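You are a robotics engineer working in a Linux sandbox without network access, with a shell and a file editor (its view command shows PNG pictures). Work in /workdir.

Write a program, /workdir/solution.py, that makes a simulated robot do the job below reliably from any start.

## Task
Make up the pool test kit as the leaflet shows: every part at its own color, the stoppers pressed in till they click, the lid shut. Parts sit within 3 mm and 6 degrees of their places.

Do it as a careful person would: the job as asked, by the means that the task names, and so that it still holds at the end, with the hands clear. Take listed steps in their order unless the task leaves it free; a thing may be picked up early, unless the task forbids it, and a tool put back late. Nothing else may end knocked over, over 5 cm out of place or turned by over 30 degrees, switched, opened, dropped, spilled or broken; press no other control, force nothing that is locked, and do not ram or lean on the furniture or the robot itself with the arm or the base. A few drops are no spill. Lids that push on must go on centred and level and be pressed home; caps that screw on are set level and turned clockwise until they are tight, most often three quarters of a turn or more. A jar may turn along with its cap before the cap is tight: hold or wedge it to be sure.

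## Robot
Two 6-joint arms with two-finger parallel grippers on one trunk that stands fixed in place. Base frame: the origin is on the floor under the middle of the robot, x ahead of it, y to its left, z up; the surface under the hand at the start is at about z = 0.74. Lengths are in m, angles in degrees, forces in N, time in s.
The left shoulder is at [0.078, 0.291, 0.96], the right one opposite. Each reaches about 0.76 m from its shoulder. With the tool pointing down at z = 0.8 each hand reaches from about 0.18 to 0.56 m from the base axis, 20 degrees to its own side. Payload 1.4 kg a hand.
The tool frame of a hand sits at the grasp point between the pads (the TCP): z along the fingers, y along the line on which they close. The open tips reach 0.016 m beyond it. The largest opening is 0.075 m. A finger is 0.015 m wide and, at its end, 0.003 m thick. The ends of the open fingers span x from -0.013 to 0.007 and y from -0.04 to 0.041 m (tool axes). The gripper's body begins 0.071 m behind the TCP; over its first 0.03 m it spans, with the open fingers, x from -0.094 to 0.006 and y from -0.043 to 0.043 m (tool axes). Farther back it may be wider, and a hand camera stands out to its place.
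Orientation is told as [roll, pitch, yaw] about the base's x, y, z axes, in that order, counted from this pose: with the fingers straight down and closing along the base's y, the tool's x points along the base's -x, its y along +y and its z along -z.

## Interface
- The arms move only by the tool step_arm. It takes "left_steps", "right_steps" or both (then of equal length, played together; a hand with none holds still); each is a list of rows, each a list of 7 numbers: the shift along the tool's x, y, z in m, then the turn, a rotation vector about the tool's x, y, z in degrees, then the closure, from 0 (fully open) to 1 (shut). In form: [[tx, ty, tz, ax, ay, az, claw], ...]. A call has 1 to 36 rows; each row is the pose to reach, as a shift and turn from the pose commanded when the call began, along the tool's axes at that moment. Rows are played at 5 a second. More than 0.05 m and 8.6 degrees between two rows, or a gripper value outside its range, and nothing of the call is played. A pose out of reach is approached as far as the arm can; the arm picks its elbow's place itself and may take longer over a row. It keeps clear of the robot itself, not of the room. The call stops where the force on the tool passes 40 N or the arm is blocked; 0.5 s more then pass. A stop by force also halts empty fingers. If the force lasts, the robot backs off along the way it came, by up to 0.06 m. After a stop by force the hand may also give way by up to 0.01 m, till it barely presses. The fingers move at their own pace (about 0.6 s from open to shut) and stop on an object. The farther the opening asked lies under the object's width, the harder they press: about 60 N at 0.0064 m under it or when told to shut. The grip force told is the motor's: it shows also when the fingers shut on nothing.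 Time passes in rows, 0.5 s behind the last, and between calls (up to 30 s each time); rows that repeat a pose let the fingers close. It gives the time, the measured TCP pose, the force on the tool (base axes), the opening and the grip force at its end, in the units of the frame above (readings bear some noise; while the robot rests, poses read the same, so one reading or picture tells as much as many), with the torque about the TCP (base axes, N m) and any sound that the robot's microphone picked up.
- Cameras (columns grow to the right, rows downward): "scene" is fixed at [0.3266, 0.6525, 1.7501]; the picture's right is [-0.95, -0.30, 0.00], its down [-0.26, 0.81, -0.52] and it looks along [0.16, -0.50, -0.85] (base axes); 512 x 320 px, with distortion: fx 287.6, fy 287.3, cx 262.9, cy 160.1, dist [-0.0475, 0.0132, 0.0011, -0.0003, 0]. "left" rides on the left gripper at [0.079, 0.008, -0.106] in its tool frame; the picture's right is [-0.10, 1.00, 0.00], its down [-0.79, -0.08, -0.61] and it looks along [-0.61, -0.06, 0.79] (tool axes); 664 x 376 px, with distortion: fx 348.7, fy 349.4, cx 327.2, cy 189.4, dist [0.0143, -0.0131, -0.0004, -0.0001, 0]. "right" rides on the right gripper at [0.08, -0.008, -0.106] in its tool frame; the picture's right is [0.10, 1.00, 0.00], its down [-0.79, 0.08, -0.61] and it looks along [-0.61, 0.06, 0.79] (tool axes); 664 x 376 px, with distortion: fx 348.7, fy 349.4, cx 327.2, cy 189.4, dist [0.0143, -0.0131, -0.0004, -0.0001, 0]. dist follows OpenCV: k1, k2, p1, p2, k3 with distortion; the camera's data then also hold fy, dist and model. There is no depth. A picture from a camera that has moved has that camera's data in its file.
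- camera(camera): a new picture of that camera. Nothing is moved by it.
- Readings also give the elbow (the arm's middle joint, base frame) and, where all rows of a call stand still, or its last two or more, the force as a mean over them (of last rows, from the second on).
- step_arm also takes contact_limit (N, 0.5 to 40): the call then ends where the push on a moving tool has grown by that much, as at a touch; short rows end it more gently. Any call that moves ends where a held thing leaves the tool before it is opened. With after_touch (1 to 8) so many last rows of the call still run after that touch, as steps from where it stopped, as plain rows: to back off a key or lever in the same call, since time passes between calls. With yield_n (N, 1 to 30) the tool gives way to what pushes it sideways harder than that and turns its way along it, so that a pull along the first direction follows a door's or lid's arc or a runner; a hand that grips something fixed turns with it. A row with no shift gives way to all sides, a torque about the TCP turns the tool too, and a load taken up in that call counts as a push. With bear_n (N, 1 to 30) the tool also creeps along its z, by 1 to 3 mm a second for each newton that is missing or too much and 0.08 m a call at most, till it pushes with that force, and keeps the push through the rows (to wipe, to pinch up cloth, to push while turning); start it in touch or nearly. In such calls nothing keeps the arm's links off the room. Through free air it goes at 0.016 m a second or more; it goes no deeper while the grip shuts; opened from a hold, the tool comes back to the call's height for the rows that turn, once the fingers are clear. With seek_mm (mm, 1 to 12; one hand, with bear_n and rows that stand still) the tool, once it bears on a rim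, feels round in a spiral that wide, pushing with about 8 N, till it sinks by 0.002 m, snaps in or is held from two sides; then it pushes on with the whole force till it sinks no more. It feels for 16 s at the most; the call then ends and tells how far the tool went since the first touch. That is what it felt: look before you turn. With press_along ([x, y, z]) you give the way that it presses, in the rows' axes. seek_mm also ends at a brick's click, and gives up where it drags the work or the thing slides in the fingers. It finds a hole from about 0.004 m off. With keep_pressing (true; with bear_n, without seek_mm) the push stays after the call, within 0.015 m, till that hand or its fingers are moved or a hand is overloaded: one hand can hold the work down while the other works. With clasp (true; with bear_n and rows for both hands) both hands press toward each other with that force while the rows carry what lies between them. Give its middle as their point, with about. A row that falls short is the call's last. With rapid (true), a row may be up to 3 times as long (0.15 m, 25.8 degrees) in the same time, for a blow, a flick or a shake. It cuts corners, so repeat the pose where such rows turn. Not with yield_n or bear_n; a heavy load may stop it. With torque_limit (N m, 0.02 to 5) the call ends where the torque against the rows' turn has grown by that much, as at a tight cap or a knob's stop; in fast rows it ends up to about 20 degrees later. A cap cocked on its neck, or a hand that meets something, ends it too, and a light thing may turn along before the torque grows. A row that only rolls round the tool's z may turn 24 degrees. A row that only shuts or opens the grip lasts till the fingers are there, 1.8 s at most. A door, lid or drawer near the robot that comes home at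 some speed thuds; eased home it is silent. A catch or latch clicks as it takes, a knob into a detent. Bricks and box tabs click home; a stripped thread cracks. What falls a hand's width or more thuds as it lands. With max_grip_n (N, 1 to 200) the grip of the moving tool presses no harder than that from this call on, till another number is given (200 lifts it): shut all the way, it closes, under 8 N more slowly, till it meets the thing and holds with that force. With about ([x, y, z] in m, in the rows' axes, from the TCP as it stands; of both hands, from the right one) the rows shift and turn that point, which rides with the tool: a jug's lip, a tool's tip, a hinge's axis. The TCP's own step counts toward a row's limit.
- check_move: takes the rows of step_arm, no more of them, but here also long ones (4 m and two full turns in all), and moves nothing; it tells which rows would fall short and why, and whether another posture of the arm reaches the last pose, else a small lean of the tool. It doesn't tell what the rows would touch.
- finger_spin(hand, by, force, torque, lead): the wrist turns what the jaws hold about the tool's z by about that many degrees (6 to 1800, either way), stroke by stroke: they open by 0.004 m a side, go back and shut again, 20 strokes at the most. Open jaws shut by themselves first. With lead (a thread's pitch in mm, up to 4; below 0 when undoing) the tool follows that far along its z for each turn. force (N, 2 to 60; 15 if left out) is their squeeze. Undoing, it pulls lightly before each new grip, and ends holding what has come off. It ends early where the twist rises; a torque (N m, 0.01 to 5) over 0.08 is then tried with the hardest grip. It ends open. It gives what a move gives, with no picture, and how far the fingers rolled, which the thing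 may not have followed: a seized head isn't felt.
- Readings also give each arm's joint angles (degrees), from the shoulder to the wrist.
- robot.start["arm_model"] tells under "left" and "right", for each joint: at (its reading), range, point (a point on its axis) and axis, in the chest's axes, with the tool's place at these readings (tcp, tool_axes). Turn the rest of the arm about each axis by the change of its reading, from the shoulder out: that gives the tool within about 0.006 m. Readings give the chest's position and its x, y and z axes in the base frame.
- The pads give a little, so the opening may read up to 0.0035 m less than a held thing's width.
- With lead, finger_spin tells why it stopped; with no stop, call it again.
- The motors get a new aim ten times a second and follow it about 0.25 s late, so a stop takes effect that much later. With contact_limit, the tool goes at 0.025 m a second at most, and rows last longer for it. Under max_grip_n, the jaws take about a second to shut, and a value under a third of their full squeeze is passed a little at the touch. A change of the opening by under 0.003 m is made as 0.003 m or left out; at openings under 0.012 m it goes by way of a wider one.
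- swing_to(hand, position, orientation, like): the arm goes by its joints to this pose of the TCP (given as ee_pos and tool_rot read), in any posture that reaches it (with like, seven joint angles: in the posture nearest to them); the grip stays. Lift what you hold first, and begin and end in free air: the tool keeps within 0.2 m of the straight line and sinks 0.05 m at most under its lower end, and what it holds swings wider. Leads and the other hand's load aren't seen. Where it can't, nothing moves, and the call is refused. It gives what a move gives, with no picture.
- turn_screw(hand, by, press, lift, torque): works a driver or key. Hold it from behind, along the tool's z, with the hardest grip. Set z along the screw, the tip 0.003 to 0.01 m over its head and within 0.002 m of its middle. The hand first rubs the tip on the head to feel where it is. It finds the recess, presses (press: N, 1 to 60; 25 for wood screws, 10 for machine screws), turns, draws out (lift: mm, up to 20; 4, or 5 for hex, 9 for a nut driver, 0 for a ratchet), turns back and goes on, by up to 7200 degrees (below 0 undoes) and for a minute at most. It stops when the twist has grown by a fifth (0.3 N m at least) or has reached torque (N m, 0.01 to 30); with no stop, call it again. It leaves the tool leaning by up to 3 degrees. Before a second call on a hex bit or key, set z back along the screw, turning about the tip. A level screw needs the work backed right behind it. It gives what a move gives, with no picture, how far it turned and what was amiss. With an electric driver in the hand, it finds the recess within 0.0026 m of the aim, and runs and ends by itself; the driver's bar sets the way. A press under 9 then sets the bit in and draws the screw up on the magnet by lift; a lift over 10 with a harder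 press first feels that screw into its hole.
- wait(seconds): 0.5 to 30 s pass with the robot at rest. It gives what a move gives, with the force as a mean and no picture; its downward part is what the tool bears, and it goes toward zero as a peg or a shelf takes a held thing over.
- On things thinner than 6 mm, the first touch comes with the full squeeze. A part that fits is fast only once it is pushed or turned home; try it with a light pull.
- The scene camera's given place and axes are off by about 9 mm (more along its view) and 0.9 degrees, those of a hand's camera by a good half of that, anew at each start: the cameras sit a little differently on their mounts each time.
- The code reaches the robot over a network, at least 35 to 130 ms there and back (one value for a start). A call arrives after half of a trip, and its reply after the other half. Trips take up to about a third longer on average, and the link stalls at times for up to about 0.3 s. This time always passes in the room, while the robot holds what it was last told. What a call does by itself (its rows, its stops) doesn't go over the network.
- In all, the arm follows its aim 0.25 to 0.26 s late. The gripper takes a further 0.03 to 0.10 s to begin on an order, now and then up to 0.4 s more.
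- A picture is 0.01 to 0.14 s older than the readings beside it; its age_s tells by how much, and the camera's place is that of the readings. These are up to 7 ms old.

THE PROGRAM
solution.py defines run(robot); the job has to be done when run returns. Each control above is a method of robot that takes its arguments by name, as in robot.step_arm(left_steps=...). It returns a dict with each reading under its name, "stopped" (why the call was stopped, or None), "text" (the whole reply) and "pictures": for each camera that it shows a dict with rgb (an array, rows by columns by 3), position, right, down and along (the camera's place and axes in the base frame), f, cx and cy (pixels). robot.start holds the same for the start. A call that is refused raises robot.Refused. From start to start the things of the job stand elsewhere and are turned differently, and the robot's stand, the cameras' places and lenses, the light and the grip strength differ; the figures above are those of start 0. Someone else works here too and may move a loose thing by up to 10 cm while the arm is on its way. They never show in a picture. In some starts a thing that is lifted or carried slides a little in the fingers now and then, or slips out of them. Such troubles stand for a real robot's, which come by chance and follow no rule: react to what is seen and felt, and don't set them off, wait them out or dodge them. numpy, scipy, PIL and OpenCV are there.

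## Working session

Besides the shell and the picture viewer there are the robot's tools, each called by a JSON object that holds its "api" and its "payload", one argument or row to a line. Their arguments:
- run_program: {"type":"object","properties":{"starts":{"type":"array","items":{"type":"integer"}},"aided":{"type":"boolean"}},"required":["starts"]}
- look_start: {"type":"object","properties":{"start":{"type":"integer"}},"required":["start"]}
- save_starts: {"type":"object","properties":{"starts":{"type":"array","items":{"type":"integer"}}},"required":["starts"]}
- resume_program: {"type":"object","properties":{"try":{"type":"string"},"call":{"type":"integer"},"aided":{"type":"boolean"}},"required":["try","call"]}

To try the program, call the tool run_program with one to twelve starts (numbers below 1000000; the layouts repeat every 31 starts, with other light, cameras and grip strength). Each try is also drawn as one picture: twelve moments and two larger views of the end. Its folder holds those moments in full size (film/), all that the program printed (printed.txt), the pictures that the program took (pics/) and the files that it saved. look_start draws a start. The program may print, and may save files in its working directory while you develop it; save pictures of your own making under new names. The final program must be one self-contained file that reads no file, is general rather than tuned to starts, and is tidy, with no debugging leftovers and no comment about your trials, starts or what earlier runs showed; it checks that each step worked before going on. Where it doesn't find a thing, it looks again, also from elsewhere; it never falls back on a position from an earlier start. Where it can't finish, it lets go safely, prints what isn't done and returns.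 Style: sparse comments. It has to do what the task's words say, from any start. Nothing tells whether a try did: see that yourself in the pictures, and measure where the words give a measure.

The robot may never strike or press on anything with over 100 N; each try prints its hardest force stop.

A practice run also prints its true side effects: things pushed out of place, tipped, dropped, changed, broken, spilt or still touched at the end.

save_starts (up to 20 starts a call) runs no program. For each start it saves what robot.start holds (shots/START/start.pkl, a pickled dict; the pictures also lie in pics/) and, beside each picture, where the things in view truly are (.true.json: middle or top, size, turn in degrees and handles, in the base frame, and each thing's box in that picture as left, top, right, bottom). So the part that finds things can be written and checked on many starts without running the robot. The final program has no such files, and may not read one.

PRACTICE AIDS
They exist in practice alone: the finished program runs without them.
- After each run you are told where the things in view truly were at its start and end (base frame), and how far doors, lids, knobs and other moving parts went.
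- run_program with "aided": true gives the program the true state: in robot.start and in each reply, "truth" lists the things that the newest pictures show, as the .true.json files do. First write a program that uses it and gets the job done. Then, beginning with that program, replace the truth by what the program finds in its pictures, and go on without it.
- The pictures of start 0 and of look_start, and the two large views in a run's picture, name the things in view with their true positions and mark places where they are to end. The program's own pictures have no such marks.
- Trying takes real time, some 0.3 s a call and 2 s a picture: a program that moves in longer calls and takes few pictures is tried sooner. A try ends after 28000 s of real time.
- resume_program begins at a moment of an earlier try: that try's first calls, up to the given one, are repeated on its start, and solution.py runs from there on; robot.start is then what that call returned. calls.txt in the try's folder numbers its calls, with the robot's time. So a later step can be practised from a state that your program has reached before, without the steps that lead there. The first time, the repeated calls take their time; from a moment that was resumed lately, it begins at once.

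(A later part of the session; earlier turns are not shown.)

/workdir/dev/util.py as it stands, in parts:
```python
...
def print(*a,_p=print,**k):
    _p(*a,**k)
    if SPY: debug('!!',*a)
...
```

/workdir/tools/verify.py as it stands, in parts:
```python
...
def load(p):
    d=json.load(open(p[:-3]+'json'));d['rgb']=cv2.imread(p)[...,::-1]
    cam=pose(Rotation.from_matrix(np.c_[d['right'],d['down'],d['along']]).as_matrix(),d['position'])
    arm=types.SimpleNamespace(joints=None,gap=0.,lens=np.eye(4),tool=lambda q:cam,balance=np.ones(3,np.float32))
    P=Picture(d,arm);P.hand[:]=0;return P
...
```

View /workdir/v/m.png

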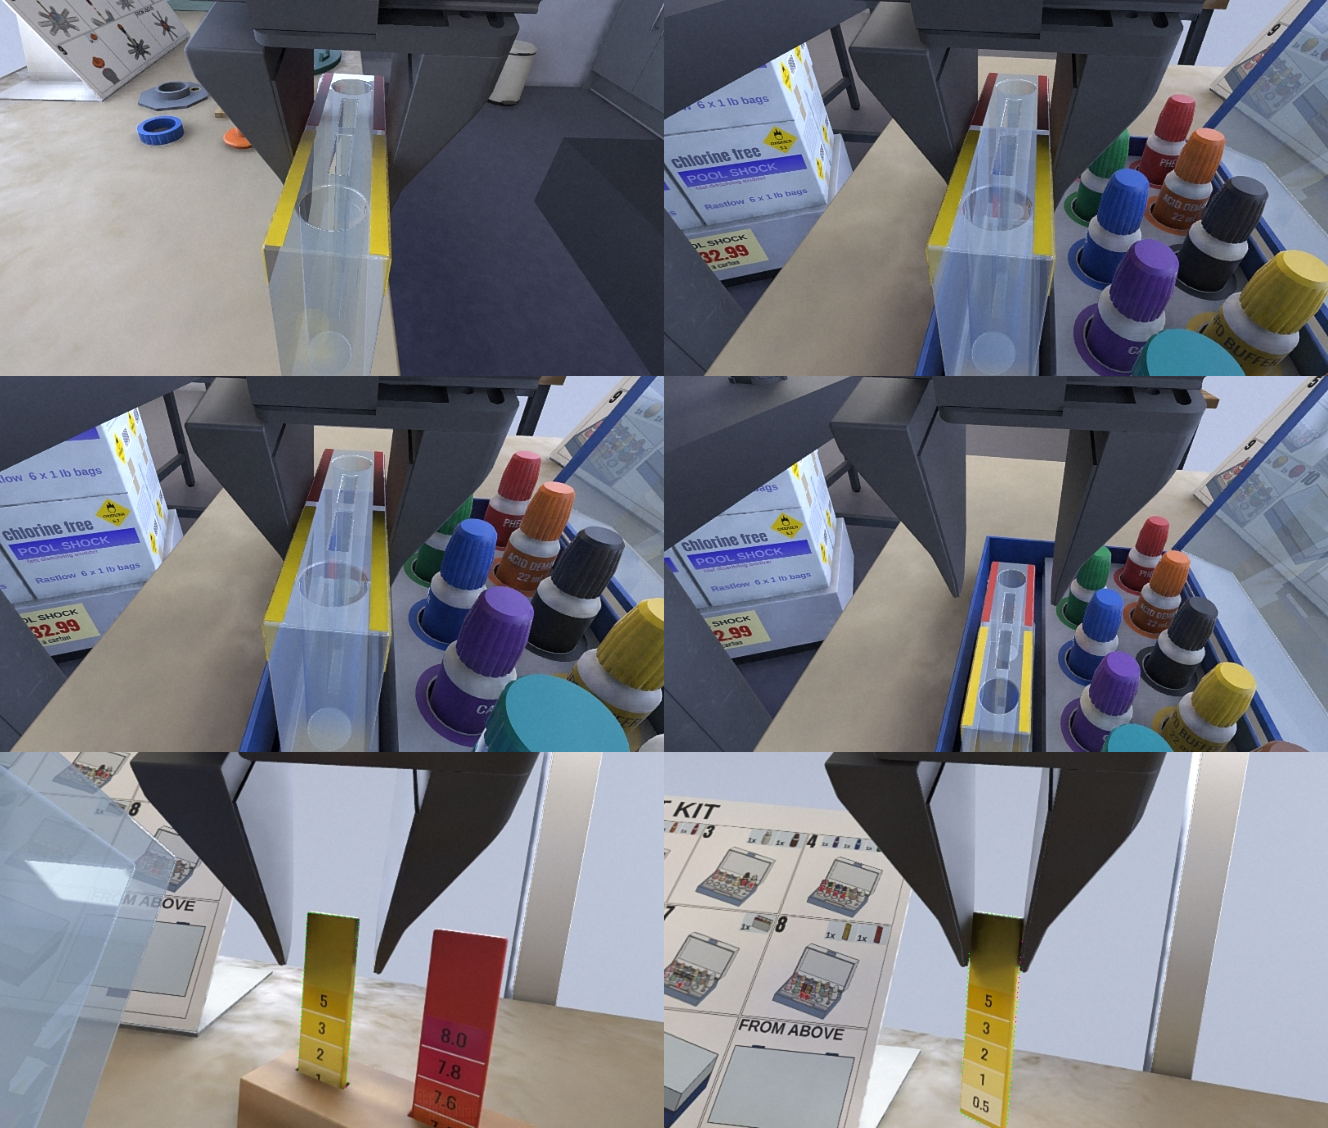

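```bash
cd /workdir && rm -f v/m.png && python3 - <<'E'
import cv2,numpy as np,json
ims=[cv2.imread(f'runs/068_start104/pics/{n}_right.png')[::-1,::-1] for n in (564,567,573,589)]
cv2.imwrite('v/m.png',np.vstack([np.hstack(ims[:2]),np.hstack(ims[2:4])]))
for n in (555,564,567,573): 
    d=json.load(open(f'runs/068_start104/pics/{n}_right.json'));print(n,{k:d[k] for k in d if k in('position','time_s','age_s')})
E
for f in runs/0[56][0-9]_*/debug.txt; do grep -E "slide (left|right) tilt" $f | sed -E "s/.*\] //; s|^|${f:5:12} |"; done | awk '{print $7,$8,$6}' | awk '{k=$1; n[k]++} END{for(k in n)print k,n[k]}'; for f in runs/0[56][0-9]_*/debug.txt; do grep -E "slide (left|right) tilt .* 0.022|!! .*slide" $f | sed -E "s/.*\] //; s|^|${f:5:12} |" | cut -c1-100; done | head -70
```

```text
555 {'position': [0.4371, -0.2032, 0.9584], 'age_s': 0.027}
564 {'position': [0.4984, -0.2761, 0.9073], 'age_s': 0.051}
567 {'position': [0.5468, -0.2477, 0.845], 'age_s': 0.053}
573 {'position': [0.5517, -0.2354, 0.9554], 'age_s': 0.028}
0.004 82
0.022 39
050_start10/ yellow slide right tilt 30.0 0.022 lid False open 0.046
050_start4/d yellow slide right tilt 30.0 0.022 lid False open 0.046
050_start4/d red slide right tilt 30.0 0.022 lid False open 0.046
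050_start5/d yellow slide right tilt 30.0 0.022 lid False open 0.046
050_start5/d red slide right tilt 30.0 0.022 lid False open 0.046
051_start15/ yellow slide right tilt 30.0 0.022 lid False open 0.046
051_start15/ red slide right tilt 25.0 0.022 lid False open 0.046
051_start19/ !! Stopped: the block could not be put in its place. Not done: block, yellow slide, red
053_start19/ yellow slide right tilt 70.0 0.022 lid False open 0.046
053_start19/ yellow slide left tilt 50.0 0.022 lid False open 0.046
053_start19/ !! yellow slide: the left arm was stopped: stopped in row 3 (left hand): the held thing
053_start19/ !! yellow slide: no grip brings it to its place.
053_start19/ !! yellow slide: no grip brings it to its place.
053_start19/ !! yellow slide: no grip brings it to its place.
053_start19/ !! yellow slide: no grip brings it to its place.
053_start19/ yellow slide left tilt 80.0 0.022 lid False open 0.046
053_start19/ yellow slide left tilt 50.0 0.022 lid False open 0.046
053_start19/ !! yellow slide: the fingers missed it.
053_start19/ !! FAILED yellow slide the yellow slide could not be put in its place
054_start32/ yellow slide right tilt 25.0 0.022 lid False open 0.046
054_start32/ red slide right tilt 20.0 0.022 lid False open 0.046
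054_start37/ yellow slide right tilt 30.0 0.022 lid False open 0.046
054_start37/ red slide right tilt 25.0 0.022 lid False open 0.046
055_start17/ yellow slide left tilt 100.0 0.022 lid False open 0.046
055_start17/ yellow slide left tilt 60.0 0.022 lid False open 0.046
055_start17/ !! red slide: the fingers missed it.
055_start17/ !! FAILED red slide the red slide was not found
061_start57/ yellow slide right tilt 35.0 0.022 lid False open 0.046
062_start63/ yellow slide right tilt 25.0 0.022 lid False open 0.046
062_start63/ red slide right tilt 20.0 0.022 lid False open 0.046
062_start64/ !! Stopped: the case was not found again. Not done: yellow slide, red slide, yellow sto
062_start66/ yellow slide right tilt 30.0 0.022 lid False open 0.046
062_start66/ red slide right tilt 25.0 0.022 lid False open 0.046
062_start67/ yellow slide right tilt 30.0 0.022 lid False open 0.046
062_start67/ red slide right tilt 25.0 0.022 lid False open 0.046
062_start68/ yellow slide right tilt 30.0 0.022 lid False open 0.046
062_start68/ red slide right tilt 25.0 0.022 lid False open 0.046
062_start70/ yellow slide right tilt 15.0 0.022 lid False open 0.046
062_start70/ red slide right tilt 15.0 0.022 lid False open 0.046
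065_start68/ yellow slide right tilt 30.0 0.022 lid False open 0.046
065_start68/ red slide right tilt 25.0 0.022 lid False open 0.046
065_start72/ yellow slide right tilt 30.0 0.022 lid False open 0.046
065_start72/ red slide right tilt 20.0 0.022 lid False open 0.046
065_start73/ yellow slide right tilt 45.0 0.022 lid True open 0.034
065_start73/ !! yellow slide: the right arm was stopped: stopped in row 16 (right hand): the held th
065_start73/ !! Stopped: the yellow slide was not found. Not done: yellow slide, red slide, yellow s
065_start74/ !! Stopped: the brown was not found. Not done: brown, purple, blue, green, pink, stirre
065_start77/ yellow slide right tilt 30.0 0.022 lid False open 0.046
065_start77/ red slide right tilt 20.0 0.022 lid False open 0.046
067_start88/ yellow slide right tilt 35.0 0.022 lid False open 0.046
067_start88/ red slide right tilt 30.0 0.022 lid False open 0.046
067_start94/ yellow slide right tilt 25.0 0.022 lid False open 0.046
067_start94/ red slide right tilt 20.0 0.022 lid False open 0.046
```

View /workdir/v/m.png

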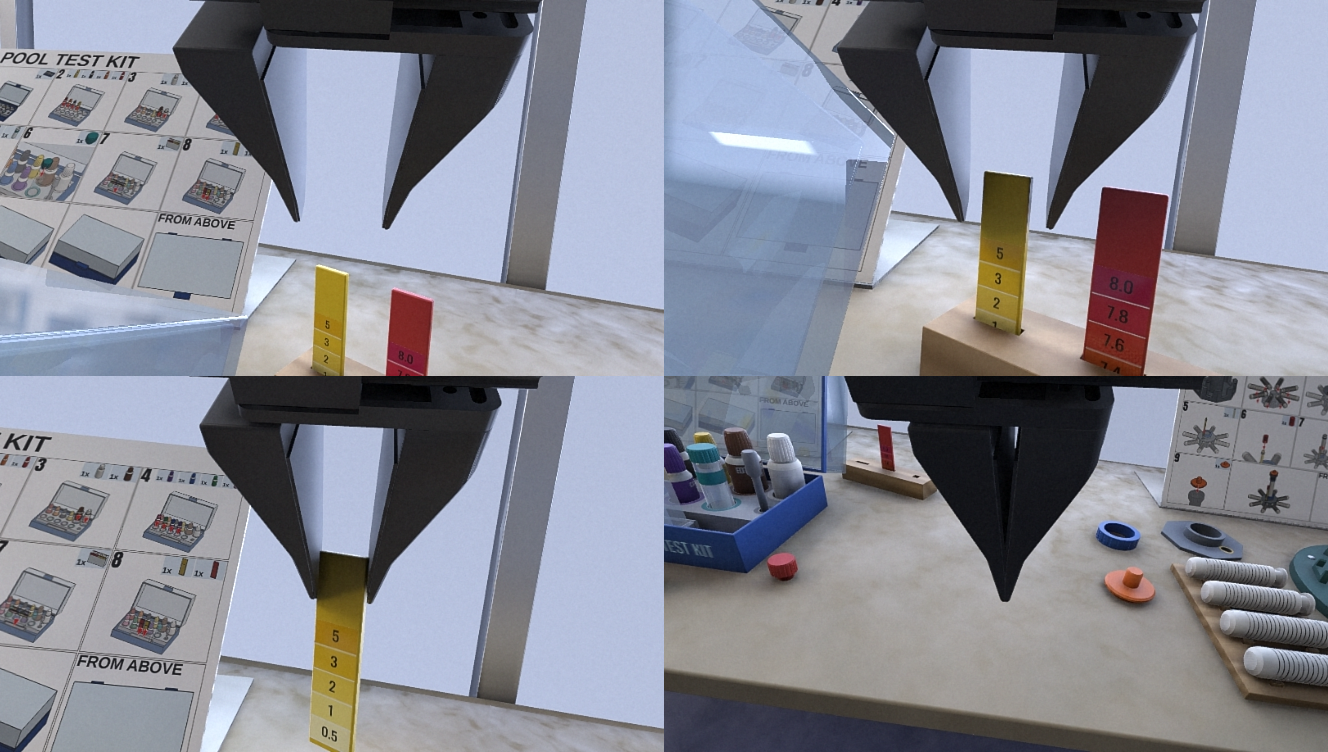

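```bash
cd /workdir && ls runs | tail -15 && rm -f v/m.png; python3 tools/ends.py runs/068_start* ; ls -la v/m.png; cat tools/ends.py; cat tools/verify.py | head -60
```

```text
067_start94
067_start95
067_start96
068_start100
068_start101
068_start102
068_start103
068_start104
068_start105
068_start106
068_start107
068_start108
068_start97
068_start98
068_start99
-rw-r--r-- 1 agent agent 7839740 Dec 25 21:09 v/m.png
import sys,glob,cv2,numpy as np,json
rows=[]
for d in sys.argv[1:]:
    f=cv2.imread(d+'/film.png');scene=cv2.imread(sorted(glob.glob(d+'/film/*.png'))[-1])
    pics=sorted(glob.glob(d+'/pics/*_left.png')+glob.glob(d+'/pics/*_right.png'),key=lambda p:int(p.split('/')[-1].split('_')[0]))
    H=300
    def fit(im): return cv2.resize(im,(int(im.shape[1]*H/im.shape[0]),H),interpolation=cv2.INTER_CUBIC)
    row=np.hstack([fit(scene),fit(cv2.imread(pics[-2])[::-1,::-1]),fit(cv2.imread(pics[-1])[::-1,::-1])])
    cv2.putText(row,d.split('/')[-1],(5,20),0,.7,(0,255,255),2);rows.append(row)
w=min(r.shape[1] for r in rows)
cv2.imwrite('v/m.png',np.vstack([r[:,:w] for r in rows]))
import sys,glob,json,types,importlib.util
sp=importlib.util.spec_from_file_location('F','/workdir/snap/final_059.py');F=importlib.util.module_from_spec(sp);sp.loader.exec_module(F)
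globals().update({k:v for k,v in vars(F).items() if not k.startswith('__')})
np.set_printoptions(precision=1,suppress=True)
def load(p):
    d=json.load(open(p[:-3]+'json'));d['rgb']=cv2.imread(p)[...,::-1]
    cam=pose(Rotation.from_matrix(np.c_[d['right'],d['down'],d['along']]).as_matrix(),d['position'])
    arm=types.SimpleNamespace(joints=None,gap=0.,lens=np.eye(4),tool=lambda q:cam,balance=np.ones(3,np.float32))
    P=Picture(d,arm);P.hand[:]=0;return P
for run in sys.argv[1:]:
    pics=sorted(glob.glob(f'../{run}/pics/*_left.png')+glob.glob(f'../{run}/pics/*_right.png'),key=lambda p:int(p.split('/')[-1].split('_')[0]))
    ref=next(f for p in pics[3:] if (f:=find_case(load(p)))).pose
    print(run)
    for p in pics[-4:-1]:
        P=load(p);parts=make_parts();rng=np.random.default_rng(0)
        for part in parts.values(): part.pose=(part.host.pose if part.host else np.eye(4))@part.seat
        best=None
        for k in range(60):
            prior=ref@step(rng.normal(0,1,6)*sigmas(14,2))
            f=fit_case(P,prior,sigmas(25,4),[s for q in parts.values() for s in q.solids(prior@q.pose)],[(16,8,4,2,1.5)])
            if best is None or f.score>best.score: best=f
            if best.share>.85 and best.hits>30: break
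        c=best.pose;o=f' {p.split("/")[-1]} rings {best.hits}/{best.tried}'
        plate=P.project(apply(c,np.array([(.028,y,PLATE) for y in(-.091,-.135)]+[(-.018,-.091,PLATE)])))
        col=np.max(sample(P.rgb,plate),0);P.arm.balance=(190/col).astype(np.float32)
        for n in('stirrer','teal stopper','yellow stopper'):
            q=parts[n];sol=[s for r in parts.values() if r is not q for s in r.solids(c@r.pose)]+case_solids(c)
            f=fit_part(P,q,c@q.pose,sigmas((1.5,1.5,3),3),sol);off=inv(c@q.pose)@f.pose
            o+=f' | {n[:7]} {f.hits}/{f.tried} mid {(apply(off,q.height/2*UP)-q.height/2*UP)*1e3} lean {np.degrees(lean_of(off)):.1f}'
        print(o)
```

```bash
cd /workdir && grep -n "class Slide" -A 130 src/d_parts.py
```

```text
156:class Slide(Part):
157-    round, foot, height, half = False, 0.006, 0.088, np.array([0.011, 0.002])
158-    stands, snug = False, True
159-    drops = (0.006, 0), (0.014, 1), (0.022, 2), (0.03, 3.5)
160-    holds = [(yaw, (0, 0, 0.08), 0.004, 0) for yaw in (0, 180)] + [
161-        (yaw + angle, (0, 0, 0.08), 0.022, 1 + abs(angle) / 8) for yaw in (90, -90) for angle in (0, 16, -16, 30, -30)]
162-
163-    def __init__(self, paint):
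164-        super().__init__(f'{paint} slide')
165-        self.paint = paint
166-        self.probes = [(np.array([x, 0, z]), paint) for x in (-0.008, 0, 0.008) for z in (0.034, 0.074)]
167-
168-    def solids(self, frame):
169-        return [solid(frame, (*-self.half, 0), (*self.half, self.height))]
170-
171-    def spheres(self):
172-        radius = max(self.half[1], 0.005)
173-        return np.array([(x, 0, z, radius) for x in np.linspace(radius - self.half[0], self.half[0] - radius, 7)
174-                         for z in np.linspace(radius, self.height - radius, 6)])
175-
176-    def outline(self, eye, spacing, glare):
177-        outline = Outline()
178-        box_edges(outline, eye, self.half, self.height, self.paint, spacing)
179-        return outline.array()
180-
181-
182-class Tab(Slide):
183-    """The only part of the clear lid that shows well."""
184-
185-    height, half = 0.004, np.array([0.0095, 0.025])
186-    place = shift(-0.1755, 0, 0.008)
187-
188-
189-class Block(Slide):
190-    """The clear comparator block, its yellow end toward +x."""
191-
192-    foot, height, half, weight = 0.0, 0.08, np.array([0.056, 0.014]), 2.2
193-    stands, snug, drops = True, False, NO_DROP
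194-    skews, glares = [(0, 0, yaw) for yaw in (12, -12, 24, -24, 36, -36)] + [(14, 0, 0), (-14, 0, 0)], (False, True)
195-    slips = [shift(x * MM) for x in (10, -10, 20, -20, 30, -30)]
196-    holds = [(yaw, (x, 0, z), 0.028, abs(x) / 0.015 + cost) for yaw in (0, 180) for z, cost in ((0.05, 0), (0.068, 3))
197-             for x in (0, -0.02, 0.02, -0.04, 0.04)]
198-
199-    def __init__(self):
200-        Part.__init__(self, 'block')
201-        self.probes = [(np.array([sign * x, y, 0.078]), paint) for sign, paint in ((1, 'yellow'), (-1, 'red'))
202-                       for x in (0.008, 0.022, 0.036, 0.05) for y in (-0.0125, 0.0125)]
203-
204-    def outline(self, eye, spacing, glare):
205-        outline = Outline()
206-        for (x, paint), y in itertools.product(((29, 'yellow'), (-29, 'red')), (1, -1)):
207-            side, top = y * eye[1] > self.half[1], eye[2] > self.height
208-            if side:
209-                rectangle(outline, (x, 14 * y, 73), (27, 0, 0), (0, 0, 7), paint, spacing,
210-                          (0, 1, 3, 2)[:4 - (top and not glare)])
211-            if top:
212-                rectangle(outline, (x, 12 * y, 80), (27, 0, 0), (0, 2 * y, 0), 'glaring ' * glare + paint, spacing,
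213-                          (0, 1, 3, 2)[:4 - side])
214-        return outline.array()
215-
216-
217-class Group(Part):
218-    """Parts that stand together, each at its place in a common frame."""
219-
220-    def __init__(self, name, members):
221-        super().__init__(name)
222-        self.members = members
223-
224-    @property
225-    def probes(self):
226-        return [(apply(place, point), paint) for part, place in self.members.items() for point, paint in part.probes]
227-
228-
229-class Rack(Group):
230-    """The stand, known by the stirrer and the slides that are still in it."""
231-
232-    round, height, half = False, 0.025, np.array([0.076, 0.021])
233-
234-    def __init__(self, parts):
235-        super().__init__('rack', {parts[name]: shift(x, 0, parts[name].foot)
236-                                  for name, x in (('stirrer', 0.05), ('red slide', 0), ('yellow slide', -0.05))})
237-
238-    solids = Slide.solids
239-
240-    def outline(self, eye, spacing, glare):
241-        rows = np.concatenate([part.outline(eye - place[:3, 3], spacing, glare) + np.outer([1, 0, 0, 0], place[:3, 3])
242-                               for part, place in self.members.items()])
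243-        return rows[rows[:, 0, 2] > self.height + 0.002]
244-
245-
246-def bottle(name):
247-    return Turned(name, [(0, 5.2, 13, 13, None), (5.2, 49, 13.2, 13.2, name), (49, 58.3, 13, 10.4, None),
248-                         (58.3, 71, 10.4, 10.4, name), (71, 83, 10.4, 8.45, name), (83, 85, 8.45, 7.2, name)],
249-                  [(42, 26, 0), (66, 21, 2.5)], 0.4, 40)
250-
251-
252-def large_bottle(name):
253-    if name == 'white':
254-        body = [(0, 1, 17, 18, name), (1, 64, 18, 18, name), (64, 67, 18, 16, name), (67, 70.7, 16, 12.8, None)]
255-    else:
256-        body = [(0, 7, 18, 18, None), (7, 61.4, 18, 18, name), (61.4, 70.7, 18, 12.8, None)]
257-    return Turned(name, body + [(70.7, 83, 12.8, 12.8, name), (83, 94, 12.8, 10.9, name), (94, 96, 10.9, 9.3, name)],
258-                  [(49, 36, 0), (78, 26, 2.5)], 1.05, 40)
259-
260-
261-def stopper(paint):
262-    radius = 12.9 if paint == 'teal' else 12
263-    part = Turned(f'{paint} stopper', [(0, 7.5, radius - 4, radius - 4, paint), (7.5, 20.8, radius, radius, paint),
264-                                       (20.8, 22, radius, radius - 1.2, paint)],
265-                  [(20, 2 * radius, 0), (23, 2 * radius, 0.8)])
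266-    part.clicks, part.snug, part.drops, part.most_lean, part.glares = True, True, NO_DROP, rad(12), (False, True)
267-    return part
268-
269-
270-def stirrer():
271-    part = Turned('stirrer', [(0, 65, 3.8, 3.8, 'grey'), (65, 70, 3.8, 6.8, 'grey'), (70, 91, 6.8, 6.8, 'grey')],
272-                  [(82, 14, 0)])
273-    part.foot, part.stands, part.snug, part.drops, part.easy_tilt = 0.006, False, True, NO_DROP, 15
274-    part.most_lean, part.most_shift = rad(3.3), 0.0028
275-    return part
276-
277-
278-def tube():
279-    return Turned('tube', [(0, 51.5, 12.5, 12.5, 'clear'), (51.5, 65.3, 12.6, 12.6, 'teal'),
280-                           (65.3, 75, 12.5, 12.5, 'clear'), (75, 76, 12.3, 12.3, 'white')], [(64, 25, 0)], squeeze=40)
281-
282-
283-def make_parts():
284-    """All parts, in the leaflet's order."""
285-    parts = [*map(bottle, ('yellow', 'black', 'orange', 'red')), *map(large_bottle, ('white', 'brown')),
286-             *map(bottle, ('purple', 'blue', 'green', 'pink')), stirrer(), tube(), stopper('teal'), Block(),
```

```bash
cd /workdir && python3 -c "
import cv2
m=cv2.imread('v/m.png');print(m.shape)
for i in range(3): cv2.imwrite(f'v/m{i}.png',m[i*1200:(i+1)*1200])
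"
```

```text
(3600, 1538, 3)
```

View /workdir/v/m0.png

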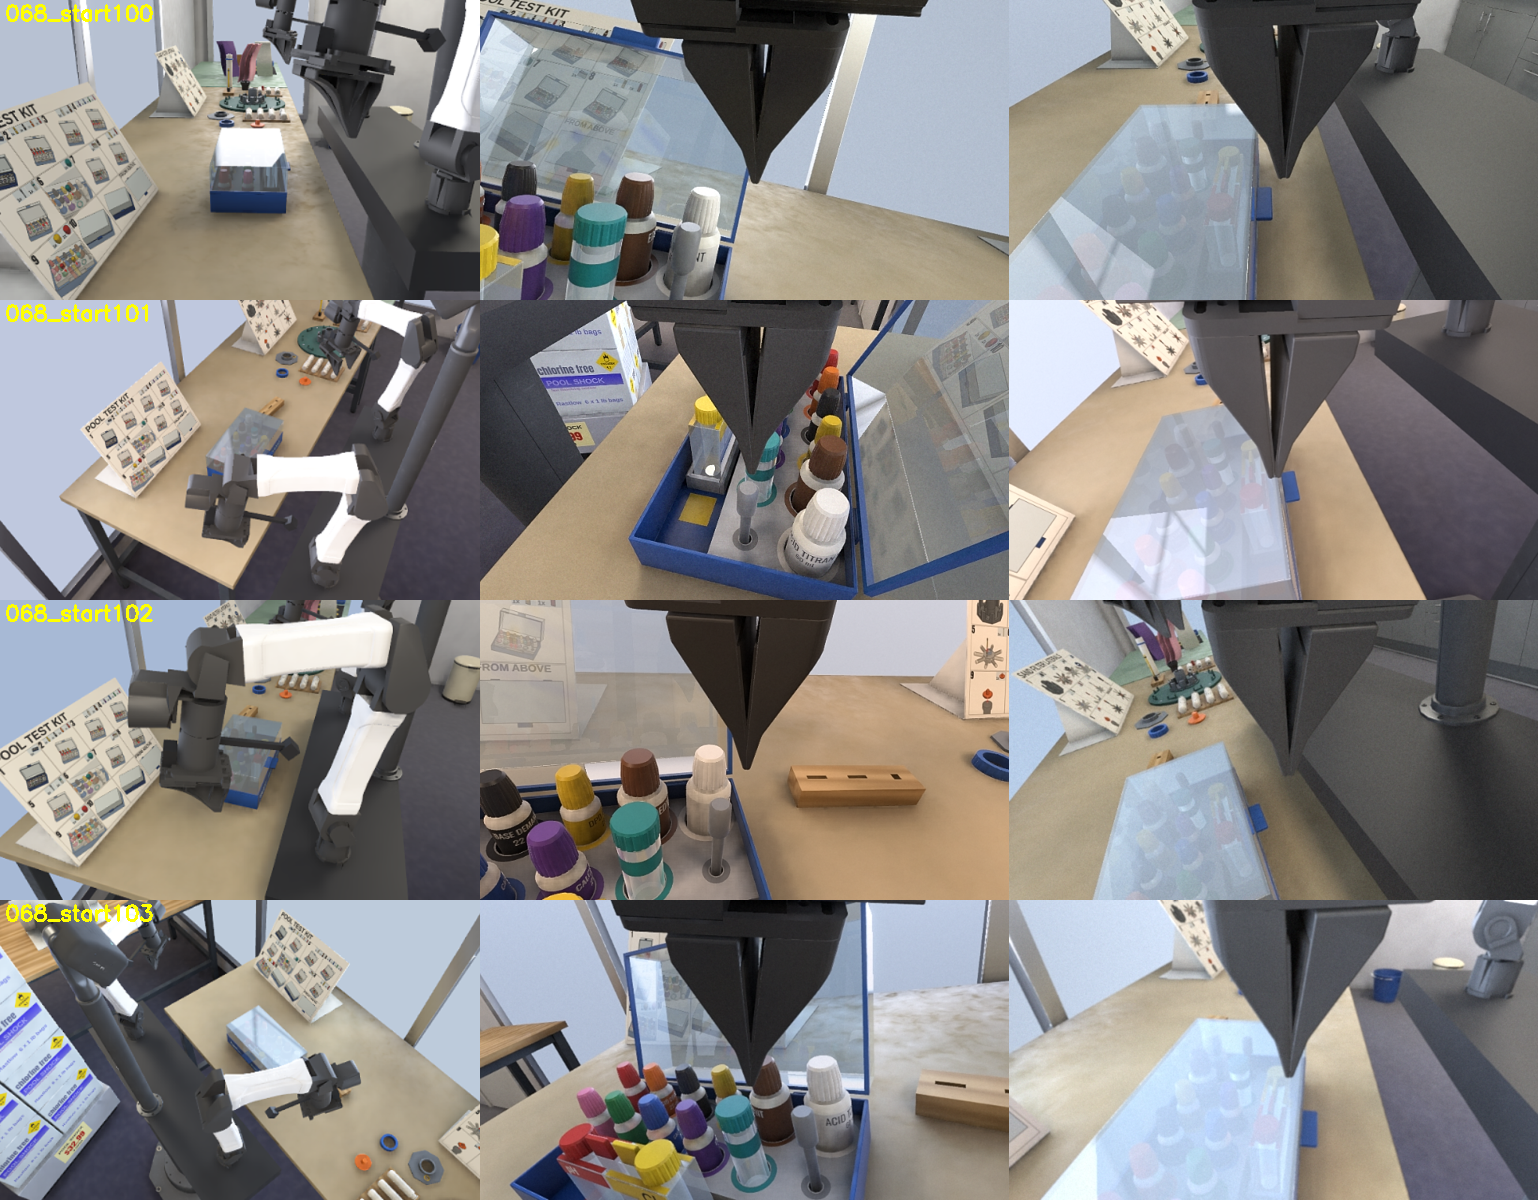

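View /workdir/v/m1.png

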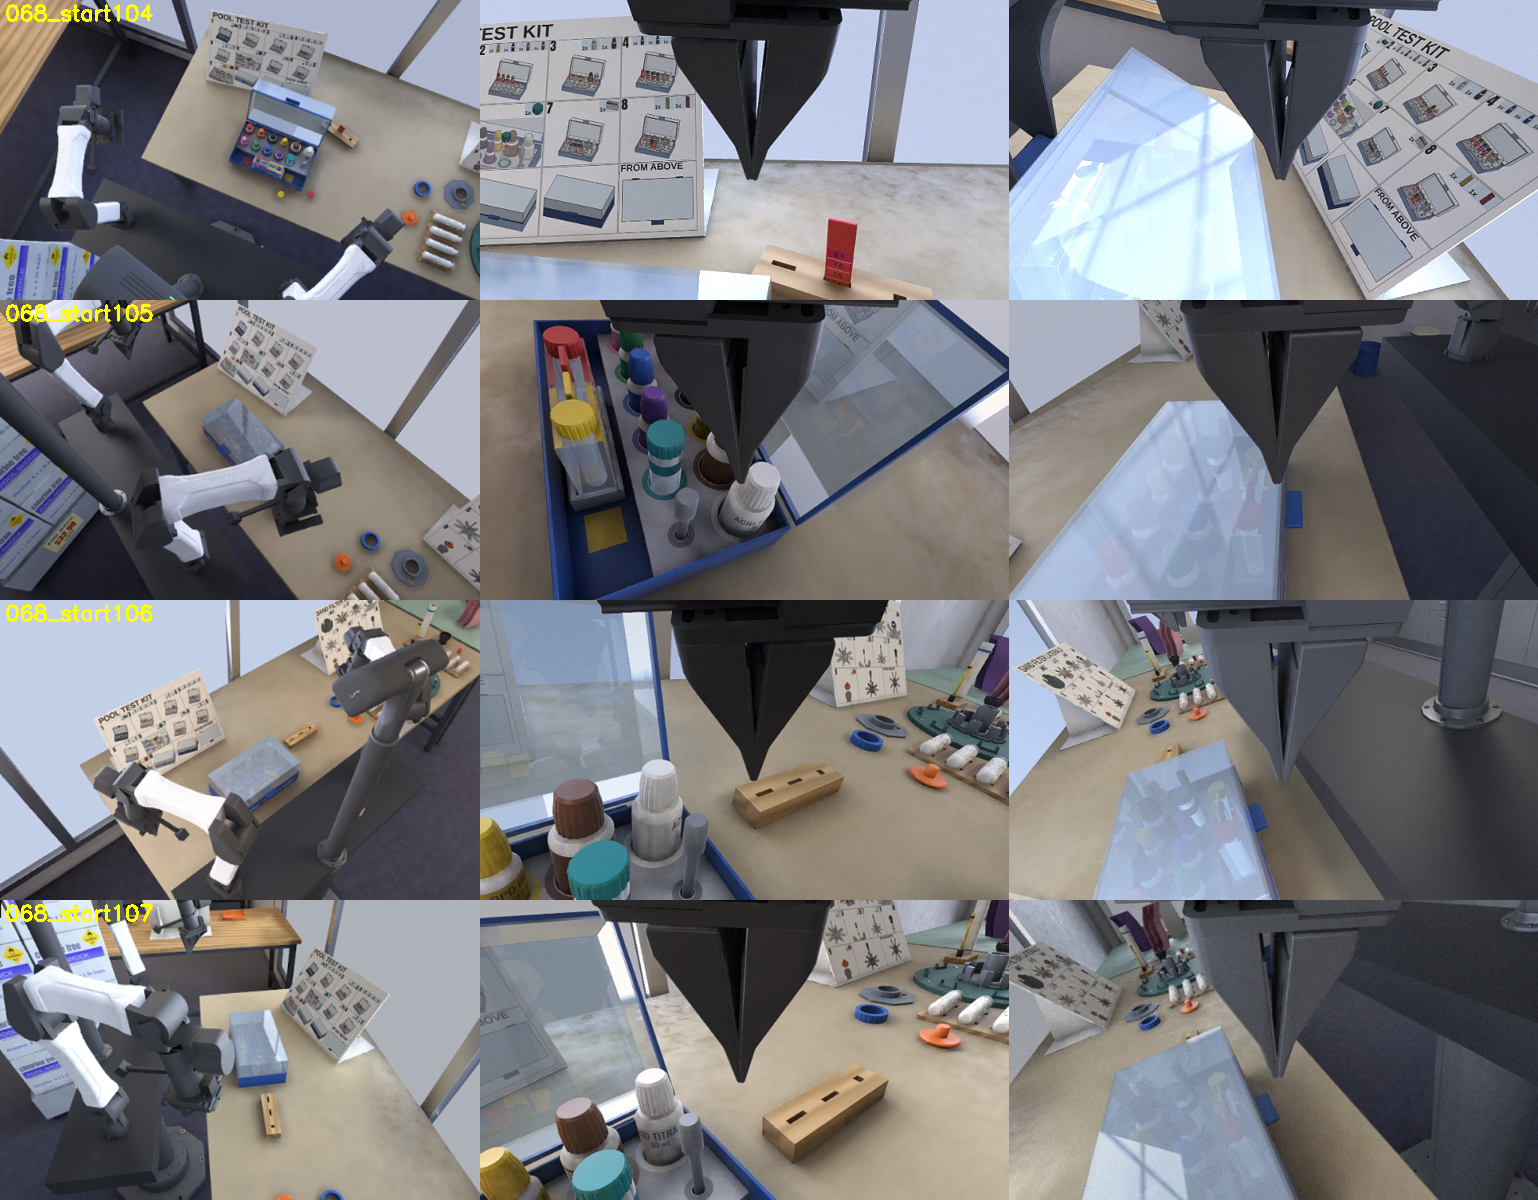

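View /workdir/v/m2.png

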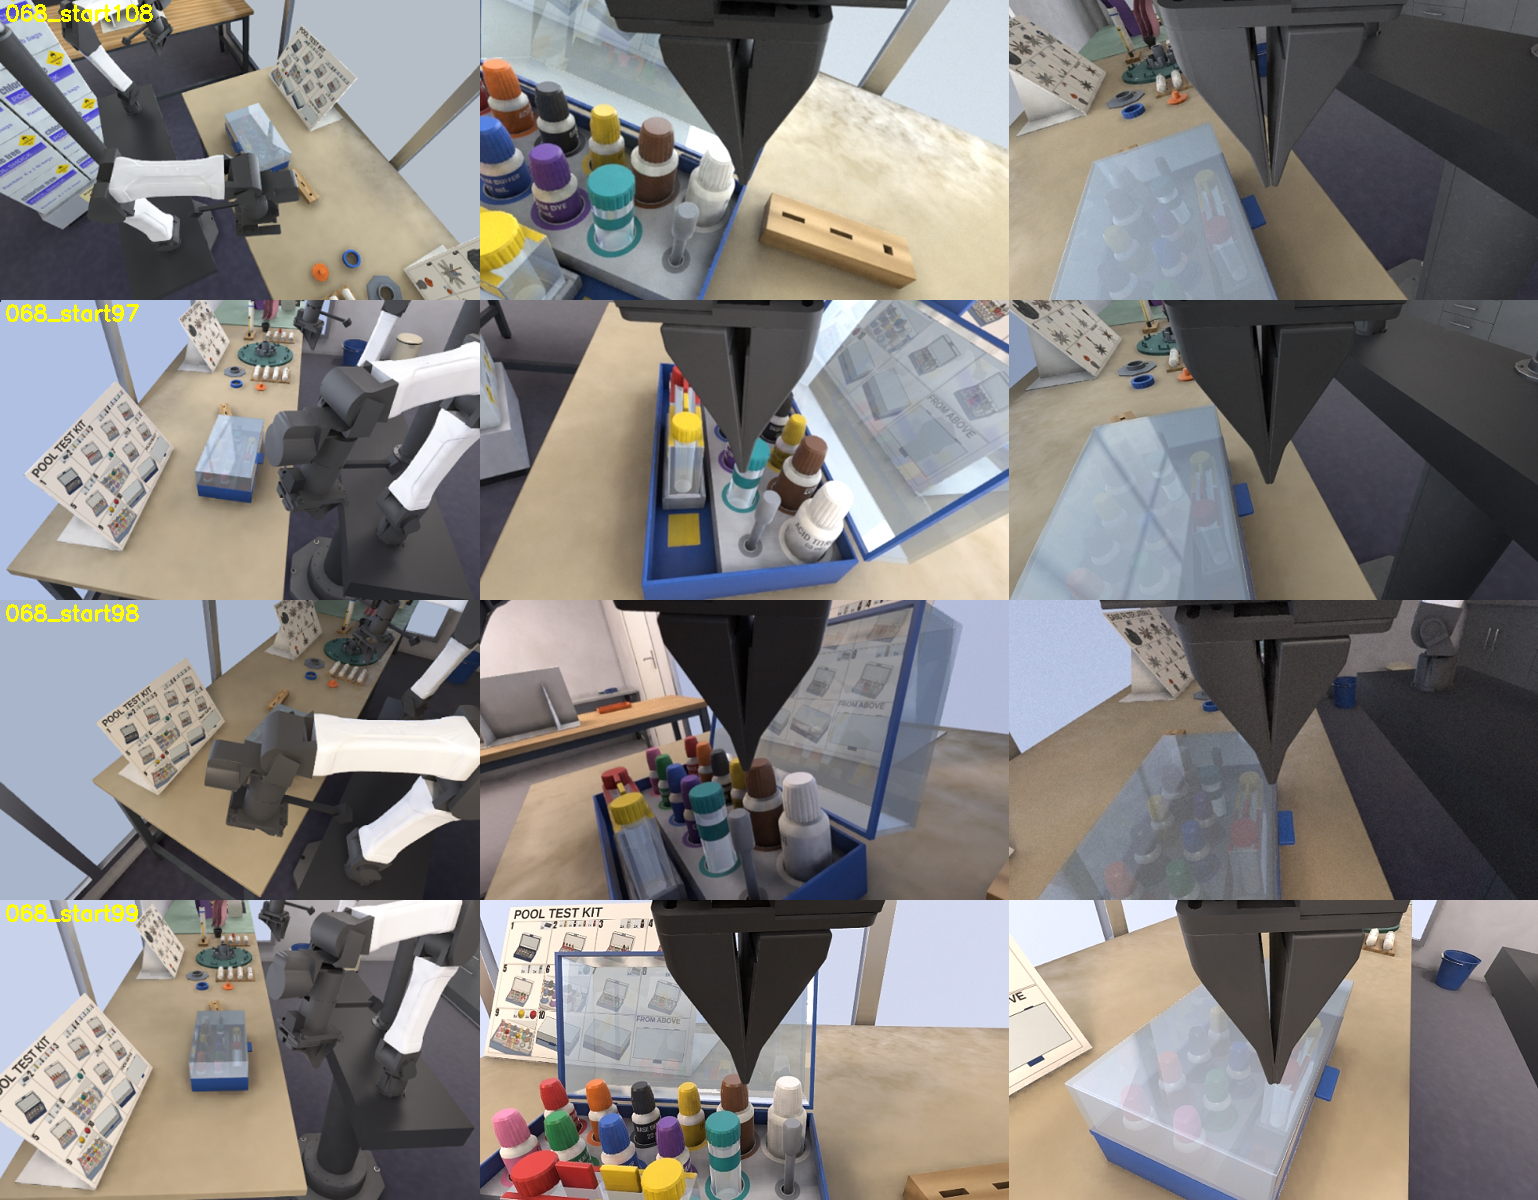

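```bash
cd /workdir && wc -l src/*.py && cat src/h_plan.py
```

```text
   261 src/a_base.py
   177 src/b_vision.py
   136 src/c_case.py
   508 src/d_parts.py
   116 src/e_space.py
   218 src/f_arm.py
   163 src/g_survey.py
   164 src/h_plan.py
   225 src/i_job.py
   215 src/j_sight.py
   480 src/k_job.py
    24 src/l_run.py
  2687 total
# ---------------------------------------------------------------- choosing grips

PAD = np.array([-0.002, 0.0, 0.008])
TILTS, ODD_TILTS = np.arange(-50, 71, 5), np.r_[-180:-50:10, 80:180:10]
CARRY = THINGS_TOP + 0.005


class Grip:
    """A way to hold a part: the tool's pose in the part's frame."""

    def __init__(self, tool, width, cost=0.0):
        self.tool, self.width, self.cost = tool, width, cost


def grips_for(part, holds, fallen=False):
    """All grips at these holds. A fallen part is also taken from any side, and with the very tips."""
    grips = []
    for (yaw, point, width, cost), tilt in itertools.product(holds, np.r_[TILTS, ODD_TILTS] if fallen else TILTS):
        tool = pose(tool_axes(rad(yaw), rad(tilt)), point) @ shift(*-PAD)
        spheres = hand_spheres(width + 0.012)
        cost += min(max(0, 15 - tilt) / 15 + max(0, tilt - part.easy_tilt) / 20, 4.5)
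        if clearance(apply(tool, spheres[:, :3]), spheres[:, 3], part.solids(np.eye(4))) < 0.002 * (width > 0) - 0.001:
            continue
        if -55 < tilt < 75 or part.round or abs(yaw) == 90:
            grips.append(Grip(tool, width, cost))
        down = np.sign(tilt) * np.array([np.cos(rad(yaw)), np.sin(rad(yaw)), 0])
        beyond = (apply(tool, spheres[:, :3]) @ down + spheres[:, 3]).max() - part.half[1] + 0.0015
        across = abs(abs(tilt) - 90) <= 50 if part.round else abs(abs(tilt) - 90) <= 30 and abs(yaw) == 90
        if fallen and across and 0 < beyond < 0.015:
            grips.append(Grip(shift(*-beyond * down) @ tool, width, cost + 1))
    return grips


def laden_ways(tools, bottom, depth):
    """Ways to leave with the part, as costs and world shifts: straight up, or also back or ahead."""
    rise = max(TABLE + CARRY - bottom, depth + 0.025, 0.04)
    free = max(depth + 0.01, 0.35 * rise)
    ways = [(0.0, [(0, 0), (0, 0.25 * rise), (0, 0.6 * rise), (0, rise)]),
            (0.5, [(0, 0), (0, free), (0.015, 0.6 * free + 0.4 * rise), (0.04, rise)])]
    if not depth:
        ways += [(1.5, [(0, 0), (0.03, 0.007), (0.07, 0.012), (0.1, rise)])]
    back = np.cross(UP, tools[:, :3, 1])
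    ways += [(cost + 0.3, [(-b, u) for b, u in way]) for cost, way in ways[1:]]
    return [(cost, np.stack([b * back + u * UP for b, u in way], 1)) for cost, way in ways]


def empty_ways(tools):
    """Ways for the open hand to leave, ending where its camera sees the part well."""
    out, back = -tools[:, :3, 2], np.cross(UP, tools[:, :3, 1])
    spheres = hand_spheres(0.04)
    lowest = (apply(tools, spheres[:, :3])[..., 2] - spheres[:, 3]).min(1) + 0.085 * out[:, 2]
    rise = np.maximum(TABLE + CARRY - lowest, 0)[:, None]
    end = 0.085 * out + rise * (UP + 0.5 * back)
    return [(0.0, np.stack([0 * out, 0.025 * out, 0.055 * out, end], 1)),
            (0.5, np.stack([0 * out, 0 * out + 0.025 * UP, end * (0.3 + 0.6 * UP), end], 1))]


class Reach:
    """An arm's way to a grip: the tool's pose, the fingers' opening, and the shifts that lead away from it."""

    def __init__(self, cost=np.inf, tool=None, opening=0.0, empty=None, laden=None):
        self.cost, self.tool, self.opening, self.empty, self.laden = cost, tool, opening, empty, laden
        self.drop, self.lid_lowered = 0.0, False


def cheapest(arm, tools, ways, gaps, solids, wanted):
    """For each tool pose the cost, the shifts and the opening of its best way out."""
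    costs, chosen, openings = np.full(len(tools), np.inf), np.zeros((len(tools), 4, 3)), np.zeros(len(tools))
    for extra, shifts in ways:
        joints = arm.joints_for(pose(position=shifts) @ tools[:, None])
        effort = extra + 0.2 * strain(joints).max(1)
        for gap, penalty in gaps:
            keep = np.flatnonzero(effort + penalty < costs)
            if len(keep):
                room = room_for(arm, joints[keep], gap, solids).min(1)
                tightness = np.where(room > 0.0005, 4 * np.maximum(0, 1 - room / wanted) ** 2, np.inf)
                cost = effort[keep] + penalty + tightness
                better = keep[cost < costs[keep]]
                costs[keep] = np.minimum(cost, costs[keep])
                chosen[better], openings[better] = shifts[better], gap
    return costs, chosen, openings


def reaches(arm, part, frame, grips, solids, socket=(), depth=0.0, taking=True, skew=(0, 0, 0)):
    """The best Reach for each grip on the part at `frame`, where it is sunk `depth` deep in the `socket` solids.

    With a skew, a turn in the part's axes, the hand comes at an angle and the shutting fingers turn the part.
    """
    spins = np.array([standing(0, 0, a, 0) for a in (np.arange(0, 2 * np.pi, rad(10)) if part.round else [0])])
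    owner = np.repeat(np.arange(len(grips)), len(spins))
    in_part = np.array([grip.tool for grip in grips])[owner]
    tools = frame @ np.tile(spins, (len(grips), 1, 1)) @ in_part
    tools[:, :3, :3] = turn(frame[:3, :3] @ rad(skew)) @ tools[:, :3, :3]
    widths = np.array([grip.width for grip in grips])[owner]
    joints = arm.joints_for(tools)
    costs = 0.6 * strain(joints) + 0.3 * abs(joints[:, 5])
    for failed in arm.shunned:
        apart = (tools - failed)[:, :3]
        costs += 1.5 * (np.linalg.norm(apart[..., 3], axis=1) < 0.05) * (np.square(apart[..., :3]).sum((1, 2)) < 0.36)
    usable = np.flatnonzero(np.isfinite(costs) & (abs(tools[:, 2, 1]) < 0.3) & (tools[:, 2, 2] < -0.2))
    best, body = [Reach() for _ in grips], part.spheres()
    around = [*solids, *socket, table_solid()]
    wanted, askew = 0.012 if taking else 0.006, any(skew)
    for width in set(widths[usable]):
        mine = usable[widths[usable] == width]
        mine = mine[room_for(arm, joints[mine], width + 0.006, around) > 0.0005]
        if not len(mine):
            continue
        gaps = [(width + 0.024, 0), (width + 0.012, 1)] if taking else [(width + 0.01, 0), (width + 0.006, 0.5)]
        if askew:
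            gaps = [(0.074, 0), (width + 0.026, 0.3), (width + 0.016, 0.6)]
        coming, empty, openings = cheapest(arm, tools[mine], empty_ways(tools[mine]), gaps,
                                           around + part.solids(frame) * askew, wanted)
        centres = apply(tools[mine] @ inv(in_part[mine]), body[:, :3])[:, None]
        ways = [(np.where(clearance(centres + shifts[:, int(not askew):, None], body[:, 3], solids).min(1) > 0.001,
                          cost, np.inf), shifts)
                for cost, shifts in laden_ways(tools[mine], (centres[..., 2] - body[:, 3]).min(), depth)]
        going, laden, _ = cheapest(arm, tools[mine], ways, [(width, 0)], around, wanted)
        for k, cost, *rest in zip(mine, costs[mine] + coming + going, openings, empty, laden):
            if cost < best[owner[k]].cost:
                best[owner[k]] = Reach(cost, tools[k], *rest)
    return best


def costs_of(options):
    return np.array([option.cost for option in options])


def better_of(first, second, extra, **marks):
    """Grip by grip the cheaper Reach, where those of `second` cost `extra` more and carry the marks."""
    for reach in second:
        vars(reach).update(marks, cost=reach.cost + extra)
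    return [min(pair, key=lambda reach: reach.cost) for pair in zip(first, second)]


def tab_tool(case, angle, tilt):
    """The tool's pose for pinching the lid's tab across its width, so that the tab can swivel in the fingers."""
    return pose(tool_axes(yaw_of(case), tilt), apply(lid_frame(case, angle), TAB_PINCH)) @ shift(z=-0.01)


def lid_path(arm, case, angles, solids):
    """Tool poses that lead the lid through as many of these angles as the arm can, and their cost."""
    tilts, totals, tools = rad(np.arange(10, 71, 5)), [], []
    for angle in angles:
        tools.append(tab_tool(case, angle, tilts))
        away = [shift(z=z) @ tools[-1] if totals else tools[-1] @ shift(z=-z) for z in (0, 0.03, 0.07)]
        joints = arm.joints_for(np.array(away[:2] if angle > rad(25) and totals else away))
        room = room_for(arm, np.nan_to_num(joints), 0.066, solids + lid_solids(case, angle)[:-1])
        cost = np.where(room > 0.001, strain(joints) + np.maximum(0, 1 - room / 0.012), np.inf).max(0)
        cost = cost + abs(tilts - rad(45))
        if totals:
            before = np.pad(totals[-1], 1, constant_values=np.inf)
            cost = cost + np.min([before[:-2] + 0.3, before[1:-1], before[2:] + 0.3], 0)
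        if not np.isfinite(cost.min()):
            break
        totals.append(cost)
    path, near = [], np.ones(len(tilts), bool)
    for total, choices in reversed(list(zip(totals, tools))):
        k = np.where(near, total, np.inf).argmin()
        path.insert(0, choices[k])
        near = abs(np.arange(len(tilts)) - k) <= 1
    return path, totals[-1].min() / len(totals) if totals else np.inf
```

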